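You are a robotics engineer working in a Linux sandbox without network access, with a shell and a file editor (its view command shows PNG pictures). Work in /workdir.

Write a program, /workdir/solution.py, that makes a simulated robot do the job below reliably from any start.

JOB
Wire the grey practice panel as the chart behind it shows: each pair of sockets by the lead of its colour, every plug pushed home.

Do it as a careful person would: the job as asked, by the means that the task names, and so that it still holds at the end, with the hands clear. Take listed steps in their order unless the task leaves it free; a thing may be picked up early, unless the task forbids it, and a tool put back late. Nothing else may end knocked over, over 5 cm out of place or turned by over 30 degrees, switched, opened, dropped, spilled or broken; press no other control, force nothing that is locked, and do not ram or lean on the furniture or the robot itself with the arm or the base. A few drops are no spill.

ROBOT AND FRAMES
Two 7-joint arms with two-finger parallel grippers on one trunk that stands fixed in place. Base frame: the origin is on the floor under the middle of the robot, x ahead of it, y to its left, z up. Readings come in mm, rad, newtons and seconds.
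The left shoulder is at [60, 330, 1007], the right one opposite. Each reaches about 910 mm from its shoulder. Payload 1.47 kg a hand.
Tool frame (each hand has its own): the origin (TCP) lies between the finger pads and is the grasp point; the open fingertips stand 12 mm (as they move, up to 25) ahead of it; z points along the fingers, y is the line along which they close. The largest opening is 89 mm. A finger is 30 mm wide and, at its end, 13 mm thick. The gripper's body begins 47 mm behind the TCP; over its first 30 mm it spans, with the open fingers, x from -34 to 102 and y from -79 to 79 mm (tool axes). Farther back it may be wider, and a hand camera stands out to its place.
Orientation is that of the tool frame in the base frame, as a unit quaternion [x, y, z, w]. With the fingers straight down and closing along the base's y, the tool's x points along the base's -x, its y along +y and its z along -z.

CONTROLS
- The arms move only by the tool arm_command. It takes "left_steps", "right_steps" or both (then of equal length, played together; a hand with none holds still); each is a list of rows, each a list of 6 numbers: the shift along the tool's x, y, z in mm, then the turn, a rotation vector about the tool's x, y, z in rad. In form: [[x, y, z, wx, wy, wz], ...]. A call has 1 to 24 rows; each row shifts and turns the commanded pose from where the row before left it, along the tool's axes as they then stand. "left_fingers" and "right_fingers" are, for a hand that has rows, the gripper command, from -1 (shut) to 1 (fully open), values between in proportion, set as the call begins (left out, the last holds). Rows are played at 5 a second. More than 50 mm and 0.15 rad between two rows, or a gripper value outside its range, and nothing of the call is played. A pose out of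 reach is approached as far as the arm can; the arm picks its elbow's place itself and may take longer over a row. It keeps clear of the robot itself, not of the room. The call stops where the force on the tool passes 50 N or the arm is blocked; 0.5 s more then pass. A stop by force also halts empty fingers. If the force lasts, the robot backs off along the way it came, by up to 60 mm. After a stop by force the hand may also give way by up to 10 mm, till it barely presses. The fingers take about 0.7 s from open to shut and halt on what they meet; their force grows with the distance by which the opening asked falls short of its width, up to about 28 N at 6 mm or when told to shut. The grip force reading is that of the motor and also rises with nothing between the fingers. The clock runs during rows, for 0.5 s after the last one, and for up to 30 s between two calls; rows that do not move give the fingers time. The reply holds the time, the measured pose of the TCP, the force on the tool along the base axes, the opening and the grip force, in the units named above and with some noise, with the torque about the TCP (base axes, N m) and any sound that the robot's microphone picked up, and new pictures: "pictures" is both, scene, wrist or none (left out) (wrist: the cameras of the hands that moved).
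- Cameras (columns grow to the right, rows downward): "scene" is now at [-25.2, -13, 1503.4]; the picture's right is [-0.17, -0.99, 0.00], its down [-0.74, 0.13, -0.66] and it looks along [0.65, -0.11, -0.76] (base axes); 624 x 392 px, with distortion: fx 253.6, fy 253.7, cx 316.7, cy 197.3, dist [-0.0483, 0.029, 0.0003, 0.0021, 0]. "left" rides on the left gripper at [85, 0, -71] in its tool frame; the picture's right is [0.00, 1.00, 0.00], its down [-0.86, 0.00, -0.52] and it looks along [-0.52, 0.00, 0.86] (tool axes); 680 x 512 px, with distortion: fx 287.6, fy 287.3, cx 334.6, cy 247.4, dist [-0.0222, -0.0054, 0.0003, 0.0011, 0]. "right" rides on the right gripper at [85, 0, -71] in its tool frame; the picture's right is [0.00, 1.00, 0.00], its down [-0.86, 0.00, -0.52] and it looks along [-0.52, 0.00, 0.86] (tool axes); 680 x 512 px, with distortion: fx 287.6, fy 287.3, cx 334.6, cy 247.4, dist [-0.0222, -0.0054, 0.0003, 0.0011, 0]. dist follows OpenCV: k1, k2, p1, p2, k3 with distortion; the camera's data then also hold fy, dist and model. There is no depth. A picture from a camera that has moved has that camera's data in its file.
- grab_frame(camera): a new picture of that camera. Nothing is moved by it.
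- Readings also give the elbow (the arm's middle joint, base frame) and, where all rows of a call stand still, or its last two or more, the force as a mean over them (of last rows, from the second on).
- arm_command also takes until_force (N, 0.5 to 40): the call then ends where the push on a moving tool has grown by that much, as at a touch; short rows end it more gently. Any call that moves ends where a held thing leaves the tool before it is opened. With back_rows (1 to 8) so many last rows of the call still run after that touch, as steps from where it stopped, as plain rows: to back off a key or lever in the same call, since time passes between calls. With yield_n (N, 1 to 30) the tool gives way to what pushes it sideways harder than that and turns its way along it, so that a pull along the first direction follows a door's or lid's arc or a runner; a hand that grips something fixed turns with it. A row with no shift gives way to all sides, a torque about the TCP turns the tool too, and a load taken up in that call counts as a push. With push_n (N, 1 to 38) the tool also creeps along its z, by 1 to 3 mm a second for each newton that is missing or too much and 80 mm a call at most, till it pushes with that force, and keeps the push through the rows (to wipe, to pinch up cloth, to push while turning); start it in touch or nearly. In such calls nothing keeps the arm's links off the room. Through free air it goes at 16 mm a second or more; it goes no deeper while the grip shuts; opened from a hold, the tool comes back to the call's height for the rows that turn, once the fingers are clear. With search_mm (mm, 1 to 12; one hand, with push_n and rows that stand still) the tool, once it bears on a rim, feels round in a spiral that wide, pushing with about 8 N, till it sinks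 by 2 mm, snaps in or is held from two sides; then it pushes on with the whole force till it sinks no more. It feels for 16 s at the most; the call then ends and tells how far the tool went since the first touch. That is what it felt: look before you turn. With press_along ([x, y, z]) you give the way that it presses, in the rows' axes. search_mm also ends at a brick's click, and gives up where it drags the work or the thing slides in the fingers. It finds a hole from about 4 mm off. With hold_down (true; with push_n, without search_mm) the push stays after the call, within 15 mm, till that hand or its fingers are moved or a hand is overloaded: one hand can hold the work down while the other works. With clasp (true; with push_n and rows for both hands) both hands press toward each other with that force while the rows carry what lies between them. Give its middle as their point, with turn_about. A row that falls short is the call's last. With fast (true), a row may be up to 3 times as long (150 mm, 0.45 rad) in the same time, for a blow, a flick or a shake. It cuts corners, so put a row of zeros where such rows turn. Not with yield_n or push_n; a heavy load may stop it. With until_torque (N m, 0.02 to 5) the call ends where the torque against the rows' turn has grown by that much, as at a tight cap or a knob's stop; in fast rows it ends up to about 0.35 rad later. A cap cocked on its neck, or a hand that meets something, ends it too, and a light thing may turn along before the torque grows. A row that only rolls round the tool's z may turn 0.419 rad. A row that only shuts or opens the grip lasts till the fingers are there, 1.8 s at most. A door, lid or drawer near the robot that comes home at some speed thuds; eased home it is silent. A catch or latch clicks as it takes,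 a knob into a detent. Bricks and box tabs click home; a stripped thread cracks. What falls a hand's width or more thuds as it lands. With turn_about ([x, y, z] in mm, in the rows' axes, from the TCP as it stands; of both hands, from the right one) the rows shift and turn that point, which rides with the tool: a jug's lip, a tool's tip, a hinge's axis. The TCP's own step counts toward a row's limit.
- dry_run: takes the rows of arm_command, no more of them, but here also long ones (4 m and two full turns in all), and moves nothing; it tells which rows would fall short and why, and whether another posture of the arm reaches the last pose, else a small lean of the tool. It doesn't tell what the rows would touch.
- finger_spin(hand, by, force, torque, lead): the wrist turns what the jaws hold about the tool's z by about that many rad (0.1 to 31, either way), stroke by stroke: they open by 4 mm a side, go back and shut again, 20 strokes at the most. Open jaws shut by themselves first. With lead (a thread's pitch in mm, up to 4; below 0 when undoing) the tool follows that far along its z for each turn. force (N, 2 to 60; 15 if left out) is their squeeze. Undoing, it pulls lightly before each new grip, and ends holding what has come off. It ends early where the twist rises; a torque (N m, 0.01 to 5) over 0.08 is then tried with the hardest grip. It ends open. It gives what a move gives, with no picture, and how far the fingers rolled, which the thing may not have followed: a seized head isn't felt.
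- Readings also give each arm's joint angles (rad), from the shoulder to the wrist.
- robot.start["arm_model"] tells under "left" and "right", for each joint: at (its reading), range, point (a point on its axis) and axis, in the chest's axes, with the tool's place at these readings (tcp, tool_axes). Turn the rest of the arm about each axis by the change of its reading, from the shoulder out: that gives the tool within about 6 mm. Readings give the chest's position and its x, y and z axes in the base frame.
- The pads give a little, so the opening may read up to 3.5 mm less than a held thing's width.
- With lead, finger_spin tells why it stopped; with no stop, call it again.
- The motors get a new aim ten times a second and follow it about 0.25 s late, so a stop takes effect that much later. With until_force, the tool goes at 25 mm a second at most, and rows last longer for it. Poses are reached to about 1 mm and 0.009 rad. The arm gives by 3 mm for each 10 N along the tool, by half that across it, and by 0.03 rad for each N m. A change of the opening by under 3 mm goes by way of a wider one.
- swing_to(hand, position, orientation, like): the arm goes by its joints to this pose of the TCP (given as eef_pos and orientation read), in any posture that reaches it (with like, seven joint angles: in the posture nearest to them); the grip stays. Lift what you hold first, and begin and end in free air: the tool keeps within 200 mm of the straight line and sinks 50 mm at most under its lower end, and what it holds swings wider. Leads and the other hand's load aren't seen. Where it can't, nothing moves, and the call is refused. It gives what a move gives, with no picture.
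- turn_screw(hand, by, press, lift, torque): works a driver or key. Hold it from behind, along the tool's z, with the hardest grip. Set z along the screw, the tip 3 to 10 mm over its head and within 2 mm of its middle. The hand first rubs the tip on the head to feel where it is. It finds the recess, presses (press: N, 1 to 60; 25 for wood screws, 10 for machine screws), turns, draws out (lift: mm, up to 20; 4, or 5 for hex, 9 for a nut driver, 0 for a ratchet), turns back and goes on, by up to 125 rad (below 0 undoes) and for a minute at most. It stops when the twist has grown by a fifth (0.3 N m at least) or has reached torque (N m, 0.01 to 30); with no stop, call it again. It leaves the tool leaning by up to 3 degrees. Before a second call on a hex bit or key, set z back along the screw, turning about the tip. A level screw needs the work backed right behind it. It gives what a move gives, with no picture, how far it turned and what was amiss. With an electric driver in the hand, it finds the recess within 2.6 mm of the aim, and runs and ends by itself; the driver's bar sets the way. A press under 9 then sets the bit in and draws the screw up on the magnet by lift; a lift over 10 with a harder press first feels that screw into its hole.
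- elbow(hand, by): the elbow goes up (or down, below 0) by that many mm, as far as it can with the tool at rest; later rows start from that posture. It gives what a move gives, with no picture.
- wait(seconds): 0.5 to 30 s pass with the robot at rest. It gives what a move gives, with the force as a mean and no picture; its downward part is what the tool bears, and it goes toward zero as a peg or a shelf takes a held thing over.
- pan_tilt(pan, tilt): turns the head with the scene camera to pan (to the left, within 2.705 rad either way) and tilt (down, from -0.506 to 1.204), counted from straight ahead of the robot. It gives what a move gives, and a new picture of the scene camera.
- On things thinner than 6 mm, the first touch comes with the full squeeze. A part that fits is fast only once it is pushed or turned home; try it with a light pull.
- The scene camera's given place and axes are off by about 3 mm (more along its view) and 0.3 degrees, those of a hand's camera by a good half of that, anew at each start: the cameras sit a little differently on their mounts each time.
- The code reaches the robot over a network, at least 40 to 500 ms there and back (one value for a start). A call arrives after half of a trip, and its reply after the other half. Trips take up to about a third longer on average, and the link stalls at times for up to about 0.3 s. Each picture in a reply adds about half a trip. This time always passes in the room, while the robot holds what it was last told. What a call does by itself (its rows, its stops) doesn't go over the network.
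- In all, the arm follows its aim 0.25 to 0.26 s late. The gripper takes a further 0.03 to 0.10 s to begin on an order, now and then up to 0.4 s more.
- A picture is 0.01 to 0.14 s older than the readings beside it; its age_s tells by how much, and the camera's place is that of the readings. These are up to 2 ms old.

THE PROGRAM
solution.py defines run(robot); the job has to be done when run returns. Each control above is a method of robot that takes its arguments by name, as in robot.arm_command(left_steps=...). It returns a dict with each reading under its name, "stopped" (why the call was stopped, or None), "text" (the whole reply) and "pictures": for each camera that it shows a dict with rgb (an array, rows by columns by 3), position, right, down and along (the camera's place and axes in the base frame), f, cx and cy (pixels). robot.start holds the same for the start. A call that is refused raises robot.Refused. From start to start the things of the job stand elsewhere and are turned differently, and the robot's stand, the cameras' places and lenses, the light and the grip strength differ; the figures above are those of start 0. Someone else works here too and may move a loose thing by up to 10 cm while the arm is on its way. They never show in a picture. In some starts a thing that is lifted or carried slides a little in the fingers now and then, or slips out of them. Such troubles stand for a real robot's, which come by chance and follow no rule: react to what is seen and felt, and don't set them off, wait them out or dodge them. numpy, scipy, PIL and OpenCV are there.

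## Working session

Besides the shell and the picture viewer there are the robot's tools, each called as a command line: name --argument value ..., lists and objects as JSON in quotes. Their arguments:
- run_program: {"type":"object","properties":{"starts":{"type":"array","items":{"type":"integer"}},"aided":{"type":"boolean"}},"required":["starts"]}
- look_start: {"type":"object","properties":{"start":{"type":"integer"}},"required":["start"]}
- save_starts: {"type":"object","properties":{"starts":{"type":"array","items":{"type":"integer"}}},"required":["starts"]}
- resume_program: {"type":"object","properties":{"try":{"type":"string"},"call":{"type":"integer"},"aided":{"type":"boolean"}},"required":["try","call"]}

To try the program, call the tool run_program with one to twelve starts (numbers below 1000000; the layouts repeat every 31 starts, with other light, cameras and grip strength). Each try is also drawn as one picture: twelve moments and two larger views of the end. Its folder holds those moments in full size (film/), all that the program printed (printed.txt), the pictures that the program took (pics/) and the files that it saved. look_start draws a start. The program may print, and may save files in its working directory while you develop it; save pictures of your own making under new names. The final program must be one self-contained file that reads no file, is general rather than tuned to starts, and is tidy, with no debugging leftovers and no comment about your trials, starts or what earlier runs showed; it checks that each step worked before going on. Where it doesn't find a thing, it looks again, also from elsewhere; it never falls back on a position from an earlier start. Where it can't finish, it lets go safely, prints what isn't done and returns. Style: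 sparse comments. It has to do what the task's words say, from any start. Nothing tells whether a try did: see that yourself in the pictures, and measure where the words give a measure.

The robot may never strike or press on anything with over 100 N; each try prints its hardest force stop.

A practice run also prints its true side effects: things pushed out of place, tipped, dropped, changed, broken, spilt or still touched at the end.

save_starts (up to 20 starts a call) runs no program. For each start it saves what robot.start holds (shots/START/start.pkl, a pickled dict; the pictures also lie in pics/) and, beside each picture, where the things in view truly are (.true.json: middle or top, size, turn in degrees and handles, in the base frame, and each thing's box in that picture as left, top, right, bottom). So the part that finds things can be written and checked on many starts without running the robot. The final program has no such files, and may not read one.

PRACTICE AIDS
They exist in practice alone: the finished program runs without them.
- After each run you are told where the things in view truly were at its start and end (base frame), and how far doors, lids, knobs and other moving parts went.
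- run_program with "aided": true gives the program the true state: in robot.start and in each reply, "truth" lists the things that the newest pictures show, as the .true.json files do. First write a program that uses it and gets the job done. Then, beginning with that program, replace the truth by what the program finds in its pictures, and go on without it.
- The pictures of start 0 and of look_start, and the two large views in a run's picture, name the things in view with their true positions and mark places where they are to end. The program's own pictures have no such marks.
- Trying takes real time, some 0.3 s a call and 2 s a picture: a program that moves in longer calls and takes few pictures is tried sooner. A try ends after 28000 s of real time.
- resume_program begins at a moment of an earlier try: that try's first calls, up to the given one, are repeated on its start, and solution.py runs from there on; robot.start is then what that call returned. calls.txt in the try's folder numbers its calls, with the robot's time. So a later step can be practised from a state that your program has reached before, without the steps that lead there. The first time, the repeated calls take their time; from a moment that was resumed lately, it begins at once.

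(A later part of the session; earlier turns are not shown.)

```bash
cd /workdir && cat p3_plan.py
```

```text
HOME = 13.                  # a plug's middle stands so far before the face when it is home
BACK, REACH = 8.5, 19.5     # the TCP's place behind and above a held plug's middle
TIP, PAD_HALF, PAD = 25., 15., 7.
CARRY = TABLE + 118
FLIGHT = TABLE + 372        # a lead held this high by one plug hangs clear of the table
HANG = 58.                  # its other plug then hangs so far behind the TCP


class Bench:
    """The work place: the table before the panel as first seen, between its tapes."""

    def __init__(self, panel, tapes):
        self.front, self.tapes, self.margin = panel, tapes, 15.

    def beyond(self, points):
        sides = [(points - point) @ normal for point, normal in self.tapes]
        return np.max(sides + [np.abs(self.front.local(points)[..., 1]) - 400], 0)


class Scene:
    """What a set of views shows of the leads."""

    def __init__(self, views, panel, bench, wiring, snapped):
        self.views, self.panel, self.bench, self.wiring = views, panel, bench, wiring
        self.seated, self.loose, self.leads = {}, {}, {}
        for k, sockets in wiring.items():
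            self.leads[k], radii = trace_lead(views, panel, k, self.possible)
            found = {socket: self.plug_in(socket, k, socket in snapped) for socket in sockets}
            found = {socket: plug for socket, plug in found.items() if plug}
            self.seated.update(found)
            self.loose[k] = find_plugs(views, panel, k, self.leads[k], radii, list(found.values()))
        self.plugs = [*self.seated.values(), *itertools.chain(*self.loose.values())]

    def possible(self, points):
        x, y, z = np.moveaxis(self.panel.local(points), -1, 0)
        ceiling = np.where(np.abs(y) < HALF_WIDTH + 25, np.clip(125 + .45 * x, 40, 150), 35)
        return (z < ceiling) & (x > -340) & (x < DEPTH + 40) & (self.bench.beyond(points) < self.bench.margin)

    def plug_in(self, socket, k, expected):
        """The plug of this colour in a socket, if there is one."""
        ahead = self.panel.axes[0]
        centres = self.panel.socket(socket) - np.outer(HOME + np.arange(-2, 15), ahead)
        scores = outline_score(self.views, k, centres, np.tile(ahead, (len(centres), 1)), slack=5)
        plug = Plug(k, centres[scores.argmax()], ahead).refitted(self.views, (.05, .7, .7, .7, .7))
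        if plug.score > .4 and np.abs(self.panel.axes @ (plug.centre - centres[0]))[1:].max() < 4:
            return plug
        plug, shown = Plug(k, centres[2], ahead), []
        for view in self.views:
            pixel = view.pixel(view.project(plug.at(np.linspace(REAR, FRONT - 4, 8)))[0])
            shown += list((view.label[pixel] == k)[~view.field(k)[1][pixel]])
        return plug if expected and (len(shown) < 5 or np.mean(shown) > .6) else None

    def gap(self, socket):
        return (self.panel.socket(socket) - self.seated[socket].centre) @ self.panel.axes[0] - HOME

    def excess(self):
        """How far each seated plug stands out beyond the usual, where its front can be seen."""
        bands = {}
        for socket, plug in self.seated.items():
            found = [dark_band(view, self.panel, socket, plug.colour, aside)
                     for view in self.views for aside in (-2.5, 0, 2.5)]
            found = [band for band in found if band is not None]
            if len(found) > 1:
                bands[socket] = np.median(found)
        usual = np.clip(np.median([1.1, *bands.values()]), .4, 1.5)
        return {socket: band - usual for socket, band in bands.items()}

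    def across(self, point):
        return self.panel.local(point)[1]

    def course(self, plugs):
        return np.concatenate([half_course(self.leads[plug.colour], plug)[::way] for plug, way in zip(plugs, (1, -1))])

    def snags(self, plug):
        """How badly each other loose lead would be caught up if a lead were lifted by this plug."""
        own = self.course(sorted(self.loose[plug.colour], key=lambda end: end is not plug))
        snags = dict.fromkeys(self.loose, 0.)
        for k, plugs in self.loose.items():
            if plugs and k != plug.colour:
                below = [sum(largest_piece(view, k, place, 7) - largest_piece(view, plug.colour, place, 7)
                             for view in self.views) > 0 for place in crossings(own, self.course(plugs))]

                # Passing under a lead and then over it hooks it; the other way round, it slips out.
                snags[k] = sum(under * (.3 if all(below[n:]) else 1.3) for n, under in enumerate(below))
        return snags

    def others(self, k):
        return np.concatenate([points for colour, points in self.leads.items() if colour != k])

    def barrels(self, but=None):
        spines = [plug.at(np.arange(REAR - 3, FRONT, 4)) for plug in self.plugs if plug is not but]
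        return np.concatenate(spines + [np.zeros((0, 3))])

    def pins(self, but=None):
        spines = [plug.at(np.arange(FRONT + 3, PIN, 2)) for plug in self.plugs if plug is not but]
        return np.concatenate(spines + [np.zeros((0, 3))])


def frame_of(pose):
    return np.array([direction(pose.yaw), direction(pose.yaw + 90), UP])


def about(pose, points):
    """The points near a pose as ahead of it, left of it, and their heights."""
    q = (points - pose.point * [1, 1, 0]) @ frame_of(pose).T
    return q[(np.abs(q[:, 0] + 30) < 140) & (np.abs(q[:, 1]) < 80)]


def crowding(points, places, half):
    """From 0 to 1, how far points reach into an upright shaft standing on each place."""
    places = np.atleast_2d(places)
    inside = (half - np.abs(points[:, :2] - places[:, None, :2])).min(-1, initial=99)
    reach = np.clip(np.minimum(inside, points[:, 2] - places[:, None, 2]) / 3.5, 0, 1)
    return np.sort(np.c_[reach, np.zeros((len(places), 3))], 1)[:, -3:].mean(1)


def fouls_panel(panel, pose, shifts):
    """Whether the gripper would meet the panel or its upper plugs, at each shift from a pose."""
    axes = tool_axes(pose.yaw, pose.pitch)
    fingers = np.r_[grid((-15, 0, 15), (-17, 0, 17), [TIP]), grid((-9, 9), (-27, 27), [0])]
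    body = grid(np.linspace(-34, 102, 6), np.linspace(-58, 58, 5), [-47])
    fingers, body = ((part @ axes.T + pose.point) + shifts[:, None] for part in (fingers, body))
    x, y, z = np.moveaxis(panel.local(body), -1, 0)
    upper_plugs = (x > ROWS[1][0] - 45) & (np.abs(y) < 2 * PITCH + 10) & (z < ROWS[1][1] + 9)
    return ((fingers[..., 2] < panel.floor(fingers, 3) - .5).any(1)
            | (upper_plugs | (body[..., 2] < panel.floor(body, 3) + 2)).any(1))


class Grip:
    """Where the fingers close on a lead, and the way in and out past the other cables."""

    def __init__(self, scene, k, target, heading, tilt=0., plug=None):
        self.colour, self.target, self.plug, self.tether = k, target, plug, LENGTH
        panel, own = scene.panel, scene.leads[k]
        line = plug or Plug(k, target, direction(heading, tilt))
        own = own[line.distance(own, -45) > 9] if plug else own[np.linalg.norm(own - target, axis=1) > 24]
        soft = np.r_[scene.others(k), own, scene.pins(plug)]
        self.pose = Pose(target, heading, np.clip(tilt, -25, 25))
        half = np.array([PAD_HALF + 3, OPEN / 2 + PAD + 1.5])

        # Beside a close neighbour, the near finger keeps close to the plug.
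        beside = about(self.pose, scene.barrels(plug))
        beside = beside[(np.abs(beside[:, 0]) < half[0]) & (np.abs(beside[:, 2] - target[2]) < 12), 1]
        left, right = (np.min(side * beside, where=side * beside > 0, initial=28) for side in (1, -1))
        self.pose = self.pose.shifted(np.clip(left - right, -2.8, 2.8) * direction(heading + 90))

        # The fingertips stop just above the table, or above a cable that passes under them.
        level = max(TABLE + 4.5, target[2] - 2)
        lying = crowding(about(self.pose, soft[soft[:, 2] < level]), [0, 0, target[2] - 14], half - 1)[0] > .5
        lowest = panel.floor(target) + (1 if plug else .3)
        along = tool_axes(heading, self.pose.pitch)[:, 2]
        clearance = -TIP * along[2] + PAD_HALF * abs(np.sin(np.radians(self.pose.pitch)))
        self.pose = self.pose.shifted(-along * max(REACH + 2.8 * lying, (lowest + clearance - target[2]) / -along[2]))
        tips = self.pose.point[2] - clearance

        soft, own = about(self.pose, soft[soft[:, 2] >= level]), about(self.pose, own)
        hard = about(self.pose, scene.barrels(plug)) + [0, 0, 5]
        low, high = max(tips, TABLE + 5), max(tips, line.at([REAR, FRONT])[:, 2].max() + BARREL + 2.5)
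        entries = np.array([[0, 0, tips]])
        if plug:
            entries = np.r_[entries, grid(np.arange(-120, 50, 4), [0], [low]),
                            grid(np.arange(-60, 61, 6), np.arange(-42, 43, 6), [high])]
        shifts = np.c_[entries[:, :2], entries[:, 2] - tips] @ frame_of(self.pose)
        length = np.linalg.norm(entries[:, :2], axis=1)
        cost = crowding(soft, entries - [0, 0, 2.5], half) + 9 * fouls_panel(panel, self.pose, shifts)
        cost += .1 * (length > 0) + .003 * length + .1 * (entries[:, 0] > 0) + .1 * (entries[:, 2] > low)
        for level in np.unique(entries[:, 2]):
            cost[entries[:, 2] == level] += crowding(soft[soft[:, 2] < level + 1.5], [0, 0, tips - 2.5], half)
        swept = [entries * [share, share, 1] for share in np.linspace(0, 1, 5)]
        cost += 1.5 * np.max([crowding(hard, places, half + [2.5, 5]) for places in swept], 0)
        cost += .6 * np.max([crowding(own, places, half) for places in swept], 0)
        best = cost.argmin()
        self.cost = (cost[best] + 1.5 * crowding(hard, [0, 0, tips], half + 2.5)[0] + (.15 if plug else 1) * lying
                     + 9 * fouls_panel(panel, self.pose, np.zeros((1, 3)))[0])
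        self.entry = self.pose.shifted(shifts[best])
        self.over = self.pose.shifted(shifts[best, 2] * UP)

        # Before it is lifted, the plug is drawn back from under what hangs over its front.
        draws = np.arange(0, 45, 5.) * (plug is not None and entries[best, 0] <= 0)
        fronts = np.c_[entries[best, 0] + 26 - draws, 0 * draws + entries[best, 1], 0 * draws + target[2]]
        draw = draws[(crowding(soft, fronts, np.array([18, 11])) + .005 * draws).argmin()]
        self.exit = self.entry.shifted(UP - draw * direction(heading))

    def turn_to(self, yaw):
        self.pose.yaw = self.entry.yaw = self.over.yaw = self.exit.yaw = yaw
        return self


def grip_on(scene, plug):
    if abs(plug.tilt) < 4 and plug.centre[2] < TABLE + BARREL + 2:
        centre, tilt = np.r_[plug.centre[:2], TABLE + BARREL], 0.
    else:
        centre, tilt = plug.centre, plug.tilt
    target = centre - BACK * direction(plug.heading, tilt)
    return Grip(scene, plug.colour, target, plug.heading, tilt, plug)


def cable_grips(scene, k, plug):
    """Pinches on the cable near a loose plug or, if none is seen, far from the seated one."""
    points, grips = scene.leads[k], []
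    seated = [scene.seated[socket] for socket in scene.wiring[k] if socket in scene.seated]
    if plug:
        places = follow_cable(points, plug)
    else:
        places = [(LENGTH - way, place) for end in seated for way, place in follow_cable(points, end)]
    for way, place in places[::2]:
        near = points[np.linalg.norm(points - place, axis=1) < 13]
        if way > 150 or len(near) < 12 or any(other.distance(place) < 19 for other in seated + scene.loose[k]):
            continue
        _, spread, axes = np.linalg.svd(near - near.mean(0), full_matrices=False)
        if spread[1] < .3 * spread[0] and abs(axes[0, 2]) < .6:
            for along in (axes[0], -axes[0]):
                grips.append(Grip(scene, k, near.mean(0), float(heading_of(along))))
                grips[-1].cost += .005 * abs(way - 25)
                grips[-1].tether = LENGTH - way
    return grips


def free_spot(scene, grip, hands, socket, yaw=None):
    """Where to lay a plug down: in the clear, in the hands' reach, and within its lead's length."""
    front, k = scene.bench.front, grip.colour
    turns = np.arange(-60, 61, 30) + front.heading if yaw is None else [yaw]
    trials = grid(np.arange(-190, -70, 12.), np.arange(-300, 301, 12.), turns)
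    spots, axes = front.world(trials * [1, 1, 0]) * [1, 1, 0] + TABLE * UP, direction(trials[:, 2])
    spines = spots[:, None] + np.linspace(-30, 36, 6)[:, None] * axes[:, None]
    room = cKDTree(np.r_[scene.others(k), scene.barrels(), [UP]][:, :2]).query(spines[..., :2])[0].min(1)
    cost = 2 * np.clip(1 - room / 36, 0, 1) + 9 * (scene.bench.beyond(spines).max(1) > -20)
    cost += 9 * (scene.panel.floor(spines, 30) > TABLE).any(1) + .002 * np.abs(trials[:, 0] + 160)
    cost += .003 * np.abs(wrap(trials[:, 2] - front.heading))
    cost += .001 * np.linalg.norm(spots - scene.panel.socket(socket), axis=1)
    for hand in hands:
        cost += .05 * np.maximum(np.linalg.norm(spots[:, :2] - SHOULDERS[hand.side], axis=1) - 680, 0)
    for end in scene.wiring[k]:
        if end in scene.seated:
            span = np.linalg.norm(spots - 20 * axes - scene.seated[end].at(TAIL), axis=1)
            cost += .03 * np.maximum(span - grip.tether * 2 / 3, 0)
    cost += 9 * np.abs(hands[0].yaw_for(spots, trials[:, 2]) - trials[:, 2]) / 360 * (yaw is None)
    return Pose(spots[cost.argmin()], trials[cost.argmin(), 2])


def way_to_socket(scene, k, near):
    """The shift aside at which a held plug comes down clear of the cables before its socket."""
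    soft = about(near, scene.others(k))
    sides = np.arange(-36, 37, 4.)
    tips = near.point[2] - TIP
    cost = (crowding(soft, np.c_[0 * sides, sides, 0 * sides + tips], np.array([20, 17]))
            + crowding(soft, np.c_[0 * sides + 28, sides, 0 * sides + tips], np.array([16, 10]))
            + .1 * (sides != 0) + .006 * np.abs(sides))
    return sides[cost.argmin()] * direction(near.yaw + 90)


def best_order(scene, leads):
    """The order in which the fewest leads must be drawn from under others, or from under finished loops."""
    ends, finished = {k: [] for k in leads}, [k for k in scene.wiring if k not in leads]
    spans = {k: sorted(scene.across(scene.panel.socket(socket)) for socket in sockets)
             for k, sockets in scene.wiring.items()}
    for plug in itertools.chain(*(scene.loose[k] for k in leads)):
        x, y, _ = scene.panel.local(plug.centre)
        loops = {k for k, (low, high) in spans.items() if x > -140 and low - 15 < y < high + 15}
        ends[plug.colour].append((loops, scene.snags(plug), abs(y)))

    def cost(order):
        total = 0.
        for n, k in enumerate(order):
            costs = [.25 * len(loops & {*finished, *order[:n]}) ** 1.5 + sum(snags[later] for later in order[n + 1:])
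                     - n * aside / 5000 for loops, snags, aside in ends[k]] or [-n / 15]
            total += min(costs) + .3 * max(costs)
        return total

    return min(itertools.permutations(leads), key=cost)


def flight(scene, grip, hand):
    """Cost and way of lifting a lead clear by one plug and setting its other plug down well before the panel."""
    panel, yaw = scene.panel, hand.yaw_for(grip.pose.point, grip.pose.yaw)
    lower, upper = (scene.across(panel.socket(socket)) for socket in scene.wiring[grip.colour])
    x, y, _ = panel.local(half_course(scene.leads[grip.colour], grip.plug)[-1])
    lift = Pose(panel.world([max(x, -230), y, 0]) + HANG * direction(yaw), yaw)

    backs, asides = grid([-195, -185], [*range(-195, -120, 10), *range(125, 200, 10)]).T
    spots = panel.world(np.c_[backs, lower + asides, 0 * backs])
    outward = np.outer(np.sign(asides), panel.axes[1])

    def room(points, along):
        spines = spots[:, None] + along[:, None] * outward[:, None]
        return cKDTree(np.r_[points, [UP]][:, :2]).query(spines[..., :2])[0]

    plugs = np.reshape([plug.centre for plug in scene.plugs if plug.colour != grip.colour], (-1, 3))
    reach = np.array([hand.distance(spot) for spot in spots + 30 * outward + HANG * panel.axes[0]])
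    cost = (np.clip(2 - room(plugs, np.arange(-50, 41, 10.)).min(1) / 30, 0, 2)
            + 1.5 * np.clip(1 - room(scene.others(grip.colour), np.arange(REAR, FRONT + 1, 8)) / 15, 0, 1).mean(1)
            + .3 * (asides * (upper - lower) < 0) + np.abs(np.abs(asides) - 185) / 250 + (-185 - backs) / 100
            + np.maximum(reach - 640, 0) / 20 + 9 * (scene.bench.beyond(spots + 30 * outward) > -40))
    best = cost.argmin()
    back, aside = backs[best] + HANG, asides[best] + 30 * np.sign(asides[best])
    route = [(min(back, panel.local(lift.point)[0]), y, FLIGHT), (back, lower + aside, FLIGHT),
             (back, lower + aside, FLIGHT - 35), (back - 10, lower + aside / 8, TABLE + 150)]
    route = [lift.at_height(FLIGHT), *(Pose(panel.world([x, y, z - TABLE]), panel.heading) for x, y, z in route)]
    return cost[best] / 3, [lift.at_height(TABLE + 150), *(hand.pulled_in(pose, 650) for pose in route)]
```

```bash
cd /workdir && cat p2_arm.py; cat build.py; cat devlib.py
```

```text
SHOULDERS = {'left': np.array([60., 330.]), 'right': np.array([60., -330.])}
SHUT, OPEN = 0., 20.
POSTURE = [-.18, -.71, 0, 2.47, 0, 1.39, -2.28]     # parked: elbow up, wrist clear of its stop


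def tool_axes(yaw, pitch=0.):
    """Fingers down and the camera behind them, then pitched forward and turned by yaw."""
    return Rotation.from_euler('ZY', [yaw, 180 - pitch], degrees=True).as_matrix()


class Pose:
    def __init__(self, point, yaw=0., pitch=0.):
        self.point, self.yaw, self.pitch = np.array(point, float), float(yaw), float(pitch)

    def shifted(self, shift):
        return Pose(self.point + shift, self.yaw, self.pitch)

    def at_height(self, z):
        return Pose([*self.point[:2], z], self.yaw, self.pitch)


class Hand:
    """One arm. Its yaw is counted without wrapping, as the wrist can turn more than half a turn."""

    def __init__(self, robot, side, readings):
        self.robot, self.side, self.readings = robot, side, readings
        self.outward = 1 if side == 'left' else -1
        self.mount = np.zeros(6)
        self.yaw = 0.

    def read(self, name):
        return self.readings[f'{self.side}_{name}']

    @property
    def axes(self):
        return Rotation.from_quat(self.read('orientation')).as_matrix()

    @property
    def pose(self):
        _, across, along = self.axes.T
        yaw = self.yaw + wrap(heading_of(across) - 90 - self.yaw)
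        return Pose(self.read('eef_pos'), yaw, np.degrees(np.arctan2(along @ direction(yaw), -along[2])))

    def rows(self, path, step, turn):
        last, axes, rows = self.pose, self.axes, []
        for goal in path:
            change = np.array([goal.yaw - last.yaw, goal.pitch - last.pitch])
            shift = goal.point - last.point
            count = int(np.ceil(max(np.linalg.norm(shift) / step, np.linalg.norm(change) / turn, .1)))
            for i in range(1, count + 1):
                new = tool_axes(*(change * i / count + [last.yaw, last.pitch]))
                rows.append([*(shift / count @ axes), *Rotation.from_matrix(axes.T @ new).as_rotvec()])
                axes = new
            last = goal
        return np.array(rows).reshape(-1, 6)

    def play(self, rows, opening=None, **options):
        for first in range(0, len(rows), 24):
            order = {f'{self.side}_steps': np.asarray(rows[first:first + 24], float).tolist()}
            if opening is not None:
                order[f'{self.side}_fingers'] = opening / 44.5 - 1
            reply = self.robot.arm_command(**order, **options)
            self.readings.update(reply)
            self.yaw = self.pose.yaw
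            if reply['stopped']:
                break
        return reply

    def move(self, *path, step=40., rest=1, opening=None, **options):
        """Follows the path; tells whether it got through without a stop."""
        rows = np.r_[self.rows(path, step, 6.5), np.zeros((rest, 6))]
        reply = self.play(rows, opening, **options)
        dev.moved(self, path[-1], reply, options)  #D
        return not reply['stopped']

    def settle(self, goal, within=1., **options):
        """Takes out what is left of the way to a pose."""
        for _ in range(3):
            turn = Rotation.from_matrix(self.axes.T @ tool_axes(goal.yaw, goal.pitch)).magnitude()
            if np.linalg.norm(self.pose.point - goal.point) < within and turn < .015:
                break
            if not self.move(goal, step=10, rest=0, **options):
                return False
        return np.linalg.norm(self.pose.point - goal.point) < within + 1.5

    def grip(self, opening):
        self.play(np.zeros((3, 6)), opening)
        return self.read('grip_width')

    def reaches(self, *path):
        answer = self.robot.dry_run(**{f'{self.side}_steps': self.rows(path, 1000, 45).tolist()})
        dev.note('dry', self.side, answer['text'][:150])  #D
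        return 'fall short' not in answer['text']

    def distance(self, point):
        return float(np.linalg.norm(point[:2] - SHOULDERS[self.side]))

    def yaw_for(self, point, heading):
        """The heading as a yaw on the side to which the wrist is free to turn."""
        bearing = heading_of(point[..., :2] - SHOULDERS[self.side])
        return bearing + self.outward * ((self.outward * (heading - bearing) + 32) % 360 - 32)

    def pulled_in(self, pose, reach=640.):
        """The pose, brought sideways toward the shoulder if it is too far from it."""
        ahead = pose.point[0] - SHOULDERS[self.side][0]
        room = np.sqrt(max(reach ** 2 - ahead ** 2, 0))
        middle = SHOULDERS[self.side][1]
        return pose.shifted([0, np.clip(pose.point[1], middle - room, middle + room) - pose.point[1], 0])

    def look(self):
        reply = self.robot.grab_frame(camera=self.side)
        dev.pic()  #D
        return View(reply['pictures'][self.side], self.pose.point, self.axes,
                    max(self.read('grip_width'), 0), self.mount)

    def look_from(self, pose, opening=SHUT):
        self.move(pose, rest=3, opening=opening)
        return self.look()

    def rise(self, z=TABLE + 200):
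        if self.pose.point[2] < z - 10:
            self.move(self.pose.at_height(z), step=25, rest=0)

    def awkward(self):
        """Whether the shoulder has wound up or the elbow has swung outward, where a wall may stand."""
        shoulder = SHOULDERS[self.side]
        outward = direction(heading_of(self.pose.point[:2] - shoulder) + 90 * self.outward)[:2]
        return abs(self.read('joint angles')[0]) > 1.9 or (self.read('elbow')[:2] - shoulder) @ outward > 200

    def park(self):
        home = Pose([330, 380 * self.outward, TABLE + 290], 60 * self.outward)
        if np.abs(np.subtract(self.read('joint angles'), POSTURE)).max() < .2:
            return
        self.rise(TABLE + 250)
        orientation = Rotation.from_matrix(tool_axes(home.yaw)).as_quat()
        try:
            self.readings.update(self.robot.swing_to(hand=self.side, position=home.point.tolist(),
                                                     orientation=orientation.tolist(), like=POSTURE))
            self.yaw = home.yaw
            dev.note('  swung', self.side, self.pose.point, self.read('joint angles'), self.readings['stopped'], self.readings['text'][-200:].replace('\n', '|'))  #D
        except self.robot.Refused:
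            import traceback; dev.note('REFUSED', traceback.format_exc()[-200:])  #D
            self.move(home, rest=0)
import sys,re
parts=['p1_vis.py','p2_arm.py']+[a for a in sys.argv[1:] if a.endswith('.py')]
if len(parts)==2: parts+=['p3_plan.py','p4_job.py']
s=''.join(open(p).read() for p in parts)
if 'final' in sys.argv: s=''.join(l for l in s.splitlines(True) if not l.rstrip().endswith('#D'))
else: s+=open('devlib.py').read()
open('solution.py','w').write(s)
compile(s,'solution.py','exec'); print(len(s.splitlines()),'lines')


import pickle, time as _time
class Dev:
    def __init__(s): s.calls=[]; s.lines=[]; s.npic=0; s.keep=[]; s.t=0
    def note(s,*a):
        with np.printoptions(precision=1,suppress=True):
            s.lines.append(f'[{len(s.calls)} t{s.t:.0f} p{s.npic}] '+' '.join(f'{x:.2f}' if isinstance(x,float) else str(x) for x in a))
    def pic(s): s.npic+=1
    def store(s,kind,**k): s.keep.append((kind,len(s.calls),s.npic,k))
    def moved(s,h,goal,r,options):
        p=h.pose; extra=[l for l in r['text'].split('\n') if not l.startswith(('left','right','chest','head','time_s'))]
        s.note('  mv',h.side[0],goal.point,'%.0f'%goal.yaw,'err',p.point-goal.point,'%.1f'%(p.yaw-goal.yaw),'F',np.array(r.get(h.side+'_mean force',r[h.side+'_ft_force'])),'w',r[h.side+'_grip_width'],options or '',(r['stopped'] or '')[:70],str(extra)[:150] if extra else '')
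    def dangle(s,h,k):
        r=h.robot.pan_tilt(pan=float(np.arctan2(h.pose.point[1],h.pose.point[0]+25)),tilt=.9)
        s.note('  dangle',[(t['name'][0],(np.array(t['centre'])-h.pose.point).round().tolist(),t.get('tilt')) for t in r.get('truth') or [] if t['name']==COLOURS[k]+' plug' or ('plug' in t['name'] and t['centre'][2]>850)])
    def save(s):
        open('notes.txt','w').write('\n'.join(s.lines)+'\n'); pickle.dump((s.calls,s.keep),open('log.pkl','wb'))
dev=Dev()
class Proxy:
    def __init__(s,r): s._r=r; s.start=r.start; s.Refused=r.Refused; dev.keep.append(('start',0,0,{k:v for k,v in r.start.items() if k!='pictures'}))
    def __getattr__(s,n):
        def f(**k):
            r=getattr(s._r,n)(**k); dev.t=r.get('time_s',dev.t)
            dev.calls.append((n,k,{a:b for a,b in r.items() if a!='pictures'})); return r
        return f
_run=run
def run(robot):
    import traceback
    try: _run(Proxy(robot))
    except Exception:
        dev.note(traceback.format_exc()); print(traceback.format_exc())
    finally: dev.save()
```

```bash
cd /workdir && cat p1_vis.py
```

```text
"""Wires the practice panel as the chart behind it shows."""
import itertools

import cv2
import numpy as np
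from scipy.optimize import least_squares, minimize
from scipy.spatial import cKDTree
from scipy.spatial.transform import Rotation

# Lengths are in mm and angles in degrees.
HUES = {'red': (-20, 11), 'orange': (11, 40), 'yellow': (40, 80),
        'green': (90, 170), 'blue': (195, 260)}
COLOURS = list(HUES)
UP = np.array([0., 0., 1.])

TABLE = 740.
PITCH = 66.
ROWS = ((0., 30.), (65., 96.))      # each row's set-back and socket height
STEPS = (66., 134.)
HALF_WIDTH, DEPTH = 180., 130.
DISC = 9.5
SOCKETS = [(row, col) for row in (0, 1) for col in range(5)]

BARREL, FRONT, REAR, TAIL, PIN = 6.5, 13., -19., -29., 29.      # along the plug, from its middle
SEEN_FRONT, SEEN_REAR = 19.6, -20.6                             # where a held barrel's outline ends
CABLE, LENGTH = 1.75, 285.


def unit(v):
    return v / np.maximum(np.linalg.norm(v, axis=-1, keepdims=True), 1e-9)


def direction(heading, tilt=0.):
    a, b = np.broadcast_arrays(np.radians(heading), np.radians(tilt))
    return np.stack([np.cos(a) * np.cos(b), np.sin(a) * np.cos(b), np.sin(b)], -1)


def heading_of(v):
    return np.degrees(np.arctan2(v[..., 1], v[..., 0]))


def wrap(angle):
    return (angle + 180) % 360 - 180


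def grid(*axes):
    return np.stack(np.meshgrid(*axes, indexing='ij'), -1).reshape(-1, len(axes))


def bilinear(image, uv):
    h, w = image.shape
    u, v = np.clip(uv[..., 0], 0, w - 1.001), np.clip(uv[..., 1], 0, h - 1.001)
    i, j = v.astype(int), u.astype(int)
    a, b = v - i, u - j
    return ((image[i, j] * (1 - b) + image[i, j + 1] * b) * (1 - a)
            + (image[i + 1, j] * (1 - b) + image[i + 1, j + 1] * b) * a)


def grown(mask, radius):
    shape = cv2.getStructuringElement(cv2.MORPH_ELLIPSE, (2 * radius + 1,) * 2)
    return cv2.dilate(mask.astype(np.uint8), shape) > 0


def depth_inside(mask):
    return cv2.distanceTransform(mask.astype(np.uint8), cv2.DIST_L2, cv2.DIST_MASK_PRECISE)


class View:
    """A hand camera's picture, with its pixels sorted by lead colour."""

    def __init__(self, picture, tcp, axes, opening, mount=np.zeros(6)):
        self.given = (np.array(picture['position'], float),
                      np.array([picture['right'], picture['down'], picture['along']], float))
        self.focal = np.array([picture['f'], picture.get('fy', picture['f'])])
        self.middle = np.array([picture['cx'], picture['cy']])
        self.dist = np.array(picture.get('dist', np.zeros(5)), float)
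        self.tcp, self.tool = tcp, axes
        self.origin, self.axes = self.mounted(mount)
        rgb = np.asarray(picture['rgb'], np.float32)
        self.hidden = self.gripper_mask(rgb.shape[:2], opening)
        self.sort_colours(rgb)
        self.fields = {}

    def mounted(self, mount):
        """The camera's place and axes, given its mount's shift and turn in the tool frame."""
        turn = Rotation.from_rotvec(self.tool @ mount[3:], degrees=True).as_matrix()
        return self.given[0] + self.tool @ mount[:3], self.given[1] @ turn.T

    def gripper_mask(self, shape, opening):
        pad = grid((-15, 15), (0, 7), (-20, 25))
        finger = grid((-7, 7), (2, 14), (-20, 7))
        links = np.r_[grid((-8, 8), (4, 19), (-14, -12)), grid((-8, 8), (0, 32), (-40, -36))]
        mask = np.zeros(shape, np.uint8)
        for part, side in itertools.product((pad, finger, links), (-1, 1)):
            corners = ((part + [0, opening / 2, 0]) * [1, side, 1]) @ self.tool.T + self.tcp
            hull = cv2.convexHull(self.project(corners)[0].round().astype(np.int32))
            cv2.fillConvexPoly(mask, hull, 1)
        mask[int(self.middle[1] + .7 * self.focal[1]):] = 1
        mask[[0, -1]] = mask[:, [0, -1]] = 1
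        return grown(mask, 3)

    def sort_colours(self, rgb):
        lit = rgb[~self.hidden & (rgb.min(2) > 25) & (rgb.max(2) < 245)]
        rgb = cv2.GaussianBlur(rgb, (0, 0), .6) / np.median(lit / lit[:, 1:2], 0)
        hue, sat, value = cv2.split(cv2.cvtColor(rgb, cv2.COLOR_RGB2HSV))
        hue = np.where(hue > 330, hue - 360, hue)
        chroma = sat * value
        self.rgb, self.grey = rgb, rgb.mean(2)
        self.label = np.full(hue.shape, -1, np.int8)
        for k, (low, high) in enumerate(HUES.values()):
            own = (hue >= low) & (hue < high) & (sat > .22) & (chroma > 9)
            peak = cv2.dilate(np.where(own, sat, 0), np.ones((5, 5), np.uint8))
            own &= (peak > (.33 if COLOURS[k] == 'green' else .45)) & (sat > .55 * peak)
            _, blobs, stats, _ = cv2.connectedComponentsWithStats(own.astype(np.uint8))
            self.label[own & (stats[blobs, cv2.CC_STAT_AREA] >= 12)] = k
        self.coloured = grown(self.label >= 0, 1)
        shade = np.log(self.grey + 10)
        self.detail = np.clip(shade - cv2.GaussianBlur(shade, (0, 0), 2.5), -.15, .15)
        self.detail[grown(self.coloured | self.hidden, 2)] = 0

    def project(self, points):
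        q = (points - self.origin) @ self.axes.T
        depth = np.maximum(q[..., 2], 1.)
        x, y = np.clip(q[..., 0] / depth, -1.6, 1.6), np.clip(q[..., 1] / depth, -1.6, 1.6)
        k1, k2, p1, p2, k3 = self.dist
        r = x * x + y * y
        bent = np.stack([x * k + 2 * p1 * x * y + p2 * (r + 2 * x * x),
                         y * k + p1 * (r + 2 * y * y) + 2 * p2 * x * y], -1)
        return bent * self.focal + self.middle, depth

    def rays(self, uv):
        lens = np.diag([*self.focal, 1.])
        lens[:2, 2] = self.middle
        if not len(uv):
            return np.zeros((0, 3))
        flat = cv2.undistortPoints(np.array(uv, float).reshape(-1, 1, 2), lens, self.dist)
        return unit(np.c_[flat.reshape(-1, 2), np.ones(len(flat))] @ self.axes)

    def on_table(self, mask):
        """The pixels of a mask, and where their sight lines meet the table."""
        pixels = np.nonzero(mask)
        rays = self.rays(np.c_[pixels[1], pixels[0]])
        return pixels, self.origin + rays * (TABLE - self.origin[2]) / np.minimum(rays[:, 2:], -1e-3)

    def hide_tapes(self, tapes):
        yellowish = np.isin(self.label, [COLOURS.index('yellow'), COLOURS.index('orange')])
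        (rows, cols), spots = self.on_table(yellowish)
        for point, normal in tapes:
            on_tape = np.abs((spots - point) @ normal) < 7.5
            self.hidden[rows[on_tape], cols[on_tape]] = True
            self.label[rows[on_tape], cols[on_tape]] = -1

    def pixel(self, uv):
        h, w = self.label.shape
        return (np.clip(uv[..., 1] + .5, 0, h - 1).astype(int),
                np.clip(uv[..., 0] + .5, 0, w - 1).astype(int))

    def colours(self, points):
        uv = self.project(points)[0]
        return np.stack([bilinear(self.rgb[..., channel], uv) for channel in range(3)], -1)

    def field(self, k):
        """Signed distance to a colour's outline (inside positive), and where it cannot be told."""
        if k not in self.fields:
            own = self.label == k
            signed = np.where(own, depth_inside(own) - .5, .5 - depth_inside(~own))
            unsure = self.hidden | grown((self.label >= 0) & ~own, 1)
            self.fields[k] = signed, unsure
        return self.fields[k]


class Panel:
    """The panel's pose; its own axes run into the sockets, to the left and up from its front foot."""

    def __init__(self, x, y, z, heading):
        self.origin = np.array([x, y, z], float)
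        self.heading = heading
        self.axes = np.array([direction(heading), direction(heading + 90), UP])

    def world(self, points):
        return np.asarray(points, float) @ self.axes + self.origin

    def local(self, points):
        return (points - self.origin) @ self.axes.T

    def socket(self, socket):
        row, col = socket
        return self.world([ROWS[row][0], PITCH * (2 - col), ROWS[row][1]])

    def floor(self, points, margin=0.):
        """Height of the table or the panel under the points."""
        q = self.local(points)
        over = (np.abs(q[..., 1]) < HALF_WIDTH + margin) & (q[..., 0] < DEPTH + margin)
        height = np.where(q[..., 0] > ROWS[1][0] - margin, STEPS[1],
                          np.where(q[..., 0] > -margin, STEPS[0], 0))
        return TABLE + height * over


def disc_contrast(view, centres, heading):
    """How much each place looks like a dark socket on a light face."""
    angle = np.radians(np.arange(0, 360, 30))[:, None]
    ring = np.cos(angle) * direction(heading + 90) + np.sin(angle) * UP
    shades, known = [], True
    for radius in (DISC - 2.2, DISC + 3):
        pixel = view.pixel(view.project(centres[:, None] + radius * ring)[0])
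        shades.append(view.grey[pixel])
        known = known & ~view.hidden[pixel] & ~view.coloured[pixel]
    contrast = (shades[1] - shades[0]) / (shades[1] + shades[0] + 8)
    return np.where(known, np.clip(contrast, -.3, .3) - .12, 0).sum(1) / (12 * .18)


def search_panel(views, xs, ys, headings):
    """The best of all poses on a grid, by the sockets that they would explain."""
    step = xs[1] - xs[0]
    pad = int(2.4 * PITCH / step)
    wide_x = xs[0] + step * np.arange(-pad, len(xs) + pad)
    wide_y = ys[0] + step * np.arange(-pad, len(ys) + pad)
    maps = []
    for _, height in ROWS:
        centres = grid(wide_x, wide_y, [TABLE + height])
        score = sum(np.maximum(disc_contrast(view, centres, np.mean(headings)), 0) for view in views)
        maps.append(score.reshape(len(wide_x), len(wide_y)) / len(views))
    best = (0, None)
    for heading in headings:
        total = 0
        for socket in SOCKETS:
            x, y, _ = Panel(xs[0], ys[0], 0, heading).socket(socket)
            i, j = round((x - wide_x[0]) / step), round((y - wide_y[0]) / step)
            total = total + maps[socket[0]][i:i + len(xs), j:j + len(ys)]
        i, j = np.unravel_index(total.argmax(), total.shape)
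        if total[i, j] > best[0]:
            best = (total[i, j], Panel(xs[i], ys[j], TABLE, heading))
    return best


def socket_rims(view, panel):
    """Sight lines to the sockets' rims, in camera axes, and the rims' middles in panel axes."""
    radii = np.linspace(DISC - 2.6, DISC + 3.4, 13)
    angle = np.radians(np.arange(0, 360, 15))[:, None]
    spokes = np.c_[0 * angle, np.cos(angle), np.sin(angle)]
    seats = panel.local(np.array([panel.socket(socket) for socket in SOCKETS]))
    uv = view.project(panel.world(seats[:, None, None] + spokes[:, None] * radii[:, None]))[0]
    shade = bilinear(view.grey, uv)
    dark, light = shade[..., :2].min(-1), shade[..., -2:].mean(-1)
    good = ~(view.hidden | view.coloured)[view.pixel(uv)].any(-1) & (light > 1.5 * dark + 4)
    share = np.clip((light[..., None] - shade) / np.maximum(light - dark, 1)[..., None], 0, 1)
    edge = radii[0] - .25 + .5 * share.sum(-1)
    rims = panel.world(seats[:, None] + spokes * edge[..., None])[good]
    return (rims - view.origin) @ view.axes.T, seats[np.nonzero(good)[0]]


def rim_misfit(origin, axes, panel, lines, seats, radius):
    eye = panel.local(origin) - seats
    ray = lines @ axes @ panel.axes.T
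    return np.linalg.norm(eye - ray * (eye[:, :1] / ray[:, :1]), axis=1) - radius


def fit_panel(views, panel, lift=4.):
    """Refines a pose on the sockets' rims; also tells how many rim points agree with it."""
    prior = pose = np.r_[panel.origin[:2], TABLE, panel.heading, DISC]
    for _ in range(3):
        rims = [socket_rims(view, Panel(*pose[:4])) for view in views]

        def misfit(p):
            return np.concatenate([rim_misfit(view.origin, view.axes, Panel(*p[:4]), *rim, p[4])
                                   for view, rim in zip(views, rims)]
                                  + [(p - prior) * [.1, .1, lift, .2, 2]])

        fit = least_squares(misfit, pose, loss='soft_l1', f_scale=.4)
        pose = fit.x
    return Panel(*pose[:4]), int((np.abs(fit.fun[:-5]) < 1).sum())


def fit_mount(views, panel):
    """How a camera really sits on its hand, from views of the panel at different hand turns."""
    rims = [socket_rims(view, fit_panel([view], panel, lift=.3)[0]) for view in views]

    def misfit(p):
        trial = Panel(*p[:2], TABLE, p[2])
        return np.concatenate([rim_misfit(*view.mounted(p[4:]), trial, *rim, p[3])
                               for view, rim in zip(views, rims)] + [p[4:7] / 1.5, p[7:] / .15])

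    start = np.r_[panel.origin[:2], panel.heading, DISC, np.zeros(6)]
    fit = least_squares(misfit, least_squares(misfit, start).x, loss='soft_l1', f_scale=.4)
    return fit.x[4:], Panel(*fit.x[:2], TABLE, fit.x[2]), float(np.median(np.abs(fit.fun)))


class Markings:
    """The print and the edges on the panel's tops, by which it is followed when plugs hide its sockets."""
    STEP = 1.5

    def __init__(self, views, panel):
        self.pattern = self.shown(views, panel, self.places(0))
        strong = np.abs(self.pattern) > np.quantile(np.abs(self.pattern), .8)
        self.spots, self.shades = self.places(0)[strong], self.pattern[strong]

    def places(self, margin):
        xs = self.STEP * np.arange(-3 - margin, 40 + margin)
        ys = self.STEP * np.arange(-117 - margin, 118 + margin)
        return np.stack([grid(back + xs, ys, [height]).reshape(len(xs), len(ys), 3)
                         for (back, _), height in zip(ROWS, STEPS)], 2)

    @staticmethod
    def shown(views, panel, places):
        points = panel.world(places)
        return np.mean([bilinear(view.detail, view.project(points)[0]) for view in views], 0).astype(np.float32)

    def likeness(self, views, panel):
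        shades = self.shown(views, panel, self.spots)
        return float(unit(shades) @ unit(self.shades * (shades != 0)))

    def follow(self, views, panel):
        def moved(p):
            return Panel(*panel.world([p[0], p[1], 0]), panel.heading + p[2] / 2)

        fit = minimize(lambda p: -self.likeness(views, moved(p)), np.zeros(3), method='Nelder-Mead',
                       options={'initial_simplex': np.r_[np.zeros((1, 3)), np.eye(3)], 'xatol': .1})
        return -fit.fun, moved(fit.x)

    def search(self, views, panel, margin=100):
        found, places = [], self.places(margin)
        for turn in np.arange(-39, 40, 1.5):
            turned = Panel(*panel.origin, panel.heading + turn)
            match = cv2.matchTemplate(self.shown(views, turned, places), self.pattern, cv2.TM_CCORR)
            shift = self.STEP * (np.array(np.unravel_index(match.argmax(), match.shape)) - margin)
            found.append((match.max(), Panel(*turned.world([*shift, 0]), turned.heading)))
        return self.follow(views, max(found, key=lambda match: match[0])[1])


def read_chart(view):
    """Each colour's lower and upper socket, from the chart's two rows of five dots."""
    dots, colours = [], []
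    for k in range(len(COLOURS)):
        inside = depth_inside((view.label == k) & ~view.hidden)
        cores = (inside >= 2.2) & (inside > .75 * cv2.dilate(inside, np.ones((9, 9), np.uint8)))
< truncated lines 337-355 >
..., 0]
        if (rise[:, 1] > .12 * width).all() and (np.abs(rise[:, 0]) < .15 * width).all():
            return {k: ((0, list(colours[lower]).index(k)), (1, list(colours[upper]).index(k)))
                    for k in range(len(COLOURS))}
    return None


def find_tapes(views, panel):
    """The yellow lines on the table left and right of the panel, each as a point and its outward normal."""
    spots = np.concatenate([view.on_table(view.label == COLOURS.index('yellow'))[1] for view in views])
    local, tapes = panel.local(spots), []
    for side in (-1, 1):
        near = (np.abs(local[:, 1] - side * 330) < 170) & (np.abs(local[:, 0] + 50) < 220)
        best = (70, None)
        for heading in np.arange(-8, 8.1, .4):
            normal = direction(heading + 90)
            cells = np.unique(np.c_[spots[near] @ normal // 4, local[near, 0] // 4], axis=0)
            places, counts = np.unique(cells[:, 0], return_counts=True)
            counts = np.convolve(counts, [.5, 1, .5])[1:-1] if len(counts) else counts
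            if len(counts) and counts.max() > best[0]:
                across = spots[near] @ normal
                on_line = np.abs(across - 4 * places[counts.argmax()] - 2) < 8
                best = (counts.max(), (normal * across[on_line].mean(), side * normal))
        if best[1]:
            tapes.append(best[1])
    return tapes


def outline_samples():
    """Rows of: place along the plug, across it, round its rim, past its end; distance from its outline."""
    rows = [(s, 0, 0, 0, 3) for s in (9, 0, -9, -17)] + [(-34, 0, 0, 0, CABLE), (FRONT, 0, BARREL, 6, -3)]
    rows += [(REAR, side * 7.5, -2, -5, -3) for side in (-1, 1)]
    for off in (-1.2, 1.2):
        for side in (-1, 1):
            rows += [(s, side * (BARREL + off), 0, 0, -off) for s in (11, 4, -3, -10, -17)]
            rows.append((-27, side * (3 + off), 0, 0, -off))
        rows += [(FRONT, b, np.sqrt(BARREL ** 2 - b ** 2), off, -off) for b in (-3.5, 0, 3.5)]
    return np.array(rows, float).T


OUTLINE = outline_samples()


def outline_misfit(view, k, centre, axis, count=None):
    """Misfit of plugs' outlines to a colour's outline, and which of the samples can be judged."""
    along, across, rim, past, expected = OUTLINE[:, :count]
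    sight = unit(centre - view.origin)
    side = unit(np.cross(axis, sight))
    ahead = np.cross(sight, side)
    facing = np.abs((axis * sight).sum(-1, keepdims=True))
    length = np.sqrt(1 - np.minimum(facing ** 2, 1))
    round_rim = np.cross(axis, side)
    round_rim = round_rim * np.sign((round_rim * ahead).sum(-1, keepdims=True))
    basis = np.stack([axis, side, round_rim, ahead], -2)
    uv, depth = view.project(centre[..., None, :] + OUTLINE[:4, :count].T @ basis)

    # Seen from its end, the barrel covers some of what is behind it.
    cap = facing * np.sqrt(np.maximum(BARREL ** 2 - across ** 2, 0))
    covered = np.minimum(BARREL - np.abs(across), (along - REAR) * length + rim * facing + past + cap)
    expected = np.where(along <= REAR, np.clip(covered, expected, 3), expected)

    signed, unsure = view.field(k)
    distance = np.clip((bilinear(signed, uv) - .1) * depth / view.focal[0], -3, 3)
    return (distance - expected) * np.minimum(280 / depth, 1), ~unsure[view.pixel(uv)]


def outline_score(views, k, centre, axis, count=None, slack=2.5):
    """From 1 for a plug that fits every outline down to -1; unseen parts count for little."""
    total = weight = 0
    for view in views:
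        misfit, known = outline_misfit(view, k, centre, axis, count)
        total = total + (known * (1 - 2 * np.minimum(misfit ** 2 / slack, 1))).sum(-1)
        weight = weight + (.25 + .75 * known).sum(-1)
    return total / weight


class Plug:
    def __init__(self, colour, centre, axis, score=0.):
        self.colour, self.centre, self.axis, self.score = colour, centre, axis, score
        self.heading = float(heading_of(axis))
        self.tilt = float(np.degrees(np.arcsin(axis[2])))

    def merit(self):
        return self.score - .004 * abs(self.tilt)

    def at(self, along):
        return self.centre + np.multiply.outer(along, self.axis)

    def distance(self, points, back=TAIL):
        along = np.clip((points - self.centre) @ self.axis, back, FRONT)
        return np.linalg.norm(points - self.at(along), axis=-1)

    def refitted(self, views, hold=(.05,) * 5):
        """The pose that best fits the views; hold weighs moves ahead, aside and up, then turn and tilt."""
        left = direction(self.heading + 90)
        frame = np.array([self.axis, left, np.cross(self.axis, left)])

        def pose(p):
            return self.centre + p[..., :3] @ frame, unit(self.axis + p[..., 3:] @ frame[1:] / 20)

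        def misfit(p):
            parts = [np.multiply(*outline_misfit(view, self.colour, *pose(p))) for view in views]
            return np.concatenate(parts, -1)

        p, stiffness = np.zeros(5), np.diag(np.square(hold))
        for _ in range(15):
            here, *near = misfit(p + np.r_[np.zeros((1, 5)), .3 * np.eye(5), -.3 * np.eye(5)])
            slopes = np.clip((np.array(near[:5]) - near[5:]) / .6, -2.5, 2.5)
            weighted = slopes / (1 + (here / .9) ** 2)
            step = np.linalg.solve(weighted @ slopes.T + stiffness + .2 * np.eye(5),
                                   weighted @ here + stiffness @ p)
            p = p - np.clip(step, -2, 2)
            if np.abs(step).max() < .03:
                break
        centre, axis = pose(p)
        return Plug(self.colour, centre, axis, float(outline_score(views, self.colour, centre, axis)))


def held_plug(view, centre, axes):
    """How far a plug between the fingers has slipped ahead and aside, and how far its pin has risen."""
    along, across = np.arange(-46, 36, .25), np.arange(-10, 10.1, .25)
    rgb = view.colours(centre + grid(-along, across, [0]).reshape(len(along), -1, 3) @ axes.T)
    core = np.ix_(np.abs(along + 8) < 8, np.abs(across) < 4)
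    colour = rgb[core].mean((0, 1))
    strength = rgb @ unit(colour - colour.mean()) / (rgb.mean(-1) + 6)
    inside = np.clip(4 * strength / max(np.median(strength[core]), .3) - 1.5, 0, 1)
    widths = .25 * inside.sum(1)
    barrel = np.median(widths[core[0]])
    if not 10 < barrel < 17:
        return None
    front = along[(widths < 6) & (along > -8)].min(initial=99)
    rear = along[(widths < barrel - 3) & (along < -8)].max(initial=-99)
    nose = inside[np.abs(along - front + 8) < 4].sum(0)

    # The camera looks at it from behind, so a plug that points up looks longer.
    longer = front - rear - (SEEN_FRONT - SEEN_REAR)
    if not -5.5 < rear - SEEN_REAR < 8 or abs(longer) > 7:
        return None
    return rear - SEEN_REAR, nose @ across / nose.sum(), 1.5 * (longer - np.clip(longer, -.4, .4))


def dark_band(view, panel, socket, k, aside):
    """How much wider the dark band between a plug's front and its socket's rim looks than it should."""
    ahead, middle = panel.axes[0], panel.socket(socket)
    sight = unit(middle - view.origin)
    side = unit(np.cross(ahead, sight))
    top = np.cross(side, ahead) * -np.sign(np.cross(side, ahead) @ sight)
    barrel, disc = np.sqrt(np.square([BARREL, DISC]) - aside ** 2)
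    due = (disc - barrel) * (sight @ ahead) / -(sight @ top)
    along = np.arange(-10, min(due, 9) + 6, .25)
    line = middle + aside * side + barrel * top + np.outer(along, ahead)
    uv = view.project(line)[0]
    if due > 7 or view.hidden[view.pixel(uv)].any() or view.label[view.pixel(uv[0])] != k:
        return None
    rgb = view.colours(line)
    colour = rgb[:12].mean(0)
    tint = colour - colour.mean()
    plug = rgb @ tint / (tint @ tint)
    rest = rgb - np.outer(plug, colour)
    face = rest.mean(1) / max(rest[-6:].mean(), 1) * (plug < .7)
    if plug[-8:].max() > .2 or rest.std(1).max() > .25 * tint.std():
        return None
    return float(.25 * (1 - np.clip(2 * plug - .5, 0, 1) - np.clip(2.5 * face - 1, 0, 1)).sum() - due)


def follow_cable(points, plug):
    """Places along the cable that leaves a plug, each with the way to it."""
    here, onward, way, places = plug.at(TAIL), -plug.axis, 0., []
    while way < LENGTH:
        ahead = (points - here) @ onward
        aside = np.linalg.norm((points - here - np.outer(ahead, onward)) * [1, 1, .7], axis=1)
        cost = np.where((ahead > 6) & (ahead < 50) & (aside < 4 + .5 * ahead), ahead + 3 * aside, np.inf)
        if not np.isfinite(cost).any():
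            break
        step = points[np.linalg.norm(points - points[cost.argmin()], axis=1) < 4].mean(0) - here
        here, onward, way = here + step, unit(unit(step) + .3 * onward), way + np.linalg.norm(step)
        places.append((way, here))
    return places


def half_course(points, plug):
    """A lead's line from a plug to its middle; where it is lost from sight, it is taken to run straight on."""
    places = [(0, plug.at(FRONT)), (0, plug.at(TAIL))]
    places += [(way, place) for way, place in follow_cable(points, plug) if way < LENGTH / 2 - 3]
    (_, before), (way, last) = places[-2:]
    middle = last + unit(last - before) * [1, 1, 0] * max(LENGTH / 2 - 15 - way, .5)
    return np.array([place for _, place in places] + [middle])


def largest_piece(view, k, place, radius):
    """The area of the largest unbroken patch of a colour about a place."""
    uv, depth = view.project(place)
    near = np.zeros(view.label.shape, np.uint8)
    cv2.circle(near, tuple(uv.round().astype(int).tolist()), round(radius * view.focal[0] / depth), 1, -1)
    stats = cv2.connectedComponentsWithStats(near * (view.label == k), connectivity=4)[2]
    return stats[1:, cv2.CC_STAT_AREA].max(initial=0)


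def crossings(course, other):
    """Where two lines cross as seen from above, in order along the first."""
    steps, other_steps = np.diff(course, axis=0), np.diff(other, axis=0)
    gaps = other[:-1] - course[:-1, None]
    turn = np.cross(steps[:, None], other_steps)[..., 2] + 1e-9
    s, t = np.cross(gaps, other_steps)[..., 2] / turn, np.cross(gaps, steps[:, None])[..., 2] / turn
    return [course[i] + s[i, j] * steps[i] for i, j in np.argwhere((s >= 0) & (s < 1) & (t >= 0) & (t < 1))]


def behind_panel(view, panel, points):
    on_the_way = points + np.array([12, 25, 45, 70, 100])[:, None, None] * unit(view.origin - points)
    return (on_the_way[..., 2] < panel.floor(on_the_way, -3)).any(0)


def ridge(view, k):
    """Pixels on the middle lines of a colour's patches, with the patches' half widths."""
    inside = cv2.GaussianBlur(np.maximum(view.field(k)[0], 0), (0, 0), .8)
    found = []
    for axis in (0, 1):
        before, after = np.roll(inside, 1, axis), np.roll(inside, -1, axis)
        bend = 2 * inside - before - after
        rows, cols = np.nonzero((inside >= before) & (inside > after) & (bend > .15)
                                & (view.label == k) & ~view.hidden)
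        uv = np.c_[cols, rows].astype(float)
        uv[:, 1 - axis] += ((after - before) / 2)[rows, cols] / bend[rows, cols]
        found.append(np.c_[uv, inside[rows, cols]][(rows + cols) % 2 == 0])
    found = np.concatenate(found)
    return found[:, :2], found[:, 2]


def trace_lead(views, panel, k, within):
    """Points on a lead's middle line that the views agree on, and its radius at each."""
    heights = np.arange(TABLE + 1, TABLE + 150, 1.)
    points, radii = [np.zeros((0, 3))], [np.zeros(0)]
    for view in views:
        uv, half = ridge(view, k)
        rays = view.rays(uv)
        rays, half = rays[rays[:, 2] < -.2], half[rays[:, 2] < -.2]
        trial = view.origin + rays[:, None] * ((heights - view.origin[2]) / rays[:, 2:])[..., None]
        radius = half[:, None] * ((trial - view.origin) @ view.axes[2]) / view.focal[0]
        allowed = (heights > panel.floor(trial)) & within(trial) & (radius < 11)
        score, matches = -.008 * (trial[..., 2] - TABLE), 0
        for other in views:
            if other is not view:
                uv, depth = other.project(trial)
                signed, unsure = other.field(k)
                inside = bilinear(signed, uv)
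                known = ~unsure[other.pixel(uv)]
                low = allowed & known & (heights < TABLE + 20) & (inside < -.5)
                known[low] = ~behind_panel(other, panel, trial[low])
                allowed &= ~known | (inside > -.8)
                matches = matches + known
                score = score + known * (1 + np.minimum(inside * depth / other.focal[0], radius + 1))
        score = np.where(allowed & (matches > 0), score, -9)
        rows = np.nonzero(score.max(1, initial=-9) > 0)[0]
        best = score[rows].argmax(1)
        points.append(trial[rows, best])
        radii.append(radius[rows, best])
    points, radii = np.concatenate(points), np.concatenate(radii)
    if len(points) < 12:
        return points[:0], radii[:0]
    apart, near = cKDTree(points).query(points, 12)
    close = (apart < 5)[..., None]
    keep = close.sum((1, 2)) >= 4
    return ((points[near] * close).sum(1) / close.sum(1))[keep], radii[keep]


def plug_near(views, panel, k, seed):
    """The plug that best explains the outlines about a point; one lying flat is the likelier."""
    views = [view for view in views if not behind_panel(view, panel, seed[None])[0]]
    if len(views) < 2:
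        return None
    turns = grid(np.arange(0, 360, 12.), [-70, -45, -25, -10, 0, 10, 25, 45, 70], np.arange(-15, 10, 4.))
    axes = direction(turns[:, 0], turns[:, 1])
    centres = seed - turns[:, 2:] * axes
    rough = outline_score(views, k, centres, axes, count=8, slack=12)
    fits = []
    for group in (turns[:, 1] == 0, turns[:, 1] != 0):
        likely = np.argsort(-rough - 9 * group)[:60]
        best = likely[outline_score(views, k, centres[likely], axes[likely], slack=8).argmax()]
        hold = (.05, .05, .05, .05, 1.5 if turns[best, 1] == 0 else .05)
        fits.append(Plug(k, centres[best], axes[best]).refitted(views, hold))
        if fits[0].score > .8:
            break
    return max(fits, key=Plug.merit)


def find_plugs(views, panel, k, points, radii, known):
    """A colour's plugs other than the known ones, tried wherever its lead is as thick as a plug."""
    rank = np.where(radii > 3.4, 9 - np.abs(radii - BARREL), 0) * (len(known) < 2)
    for plug in known:
        rank[plug.distance(points) < 9] = 0
    plugs = []
    for _ in range(8):
        if not rank.any():
            break
        seed = points[rank.argmax()]
        rank[np.linalg.norm(points - seed, axis=1) < 12] = 0
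        plug = plug_near(views, panel, k, seed)
        if plug and plug.merit() > .35 and plug.centre[2] > TABLE + 3:
            plugs.append(plug)
            if plug.merit() > .6:
                rank[plug.distance(points) < 11] = 0
    distinct = list(known)
    for plug in sorted(plugs, key=Plug.merit, reverse=True):
        if all(other.distance(plug.centre) > 9 for other in distinct):
            distinct.append(plug)
    return distinct[len(known):2]
```

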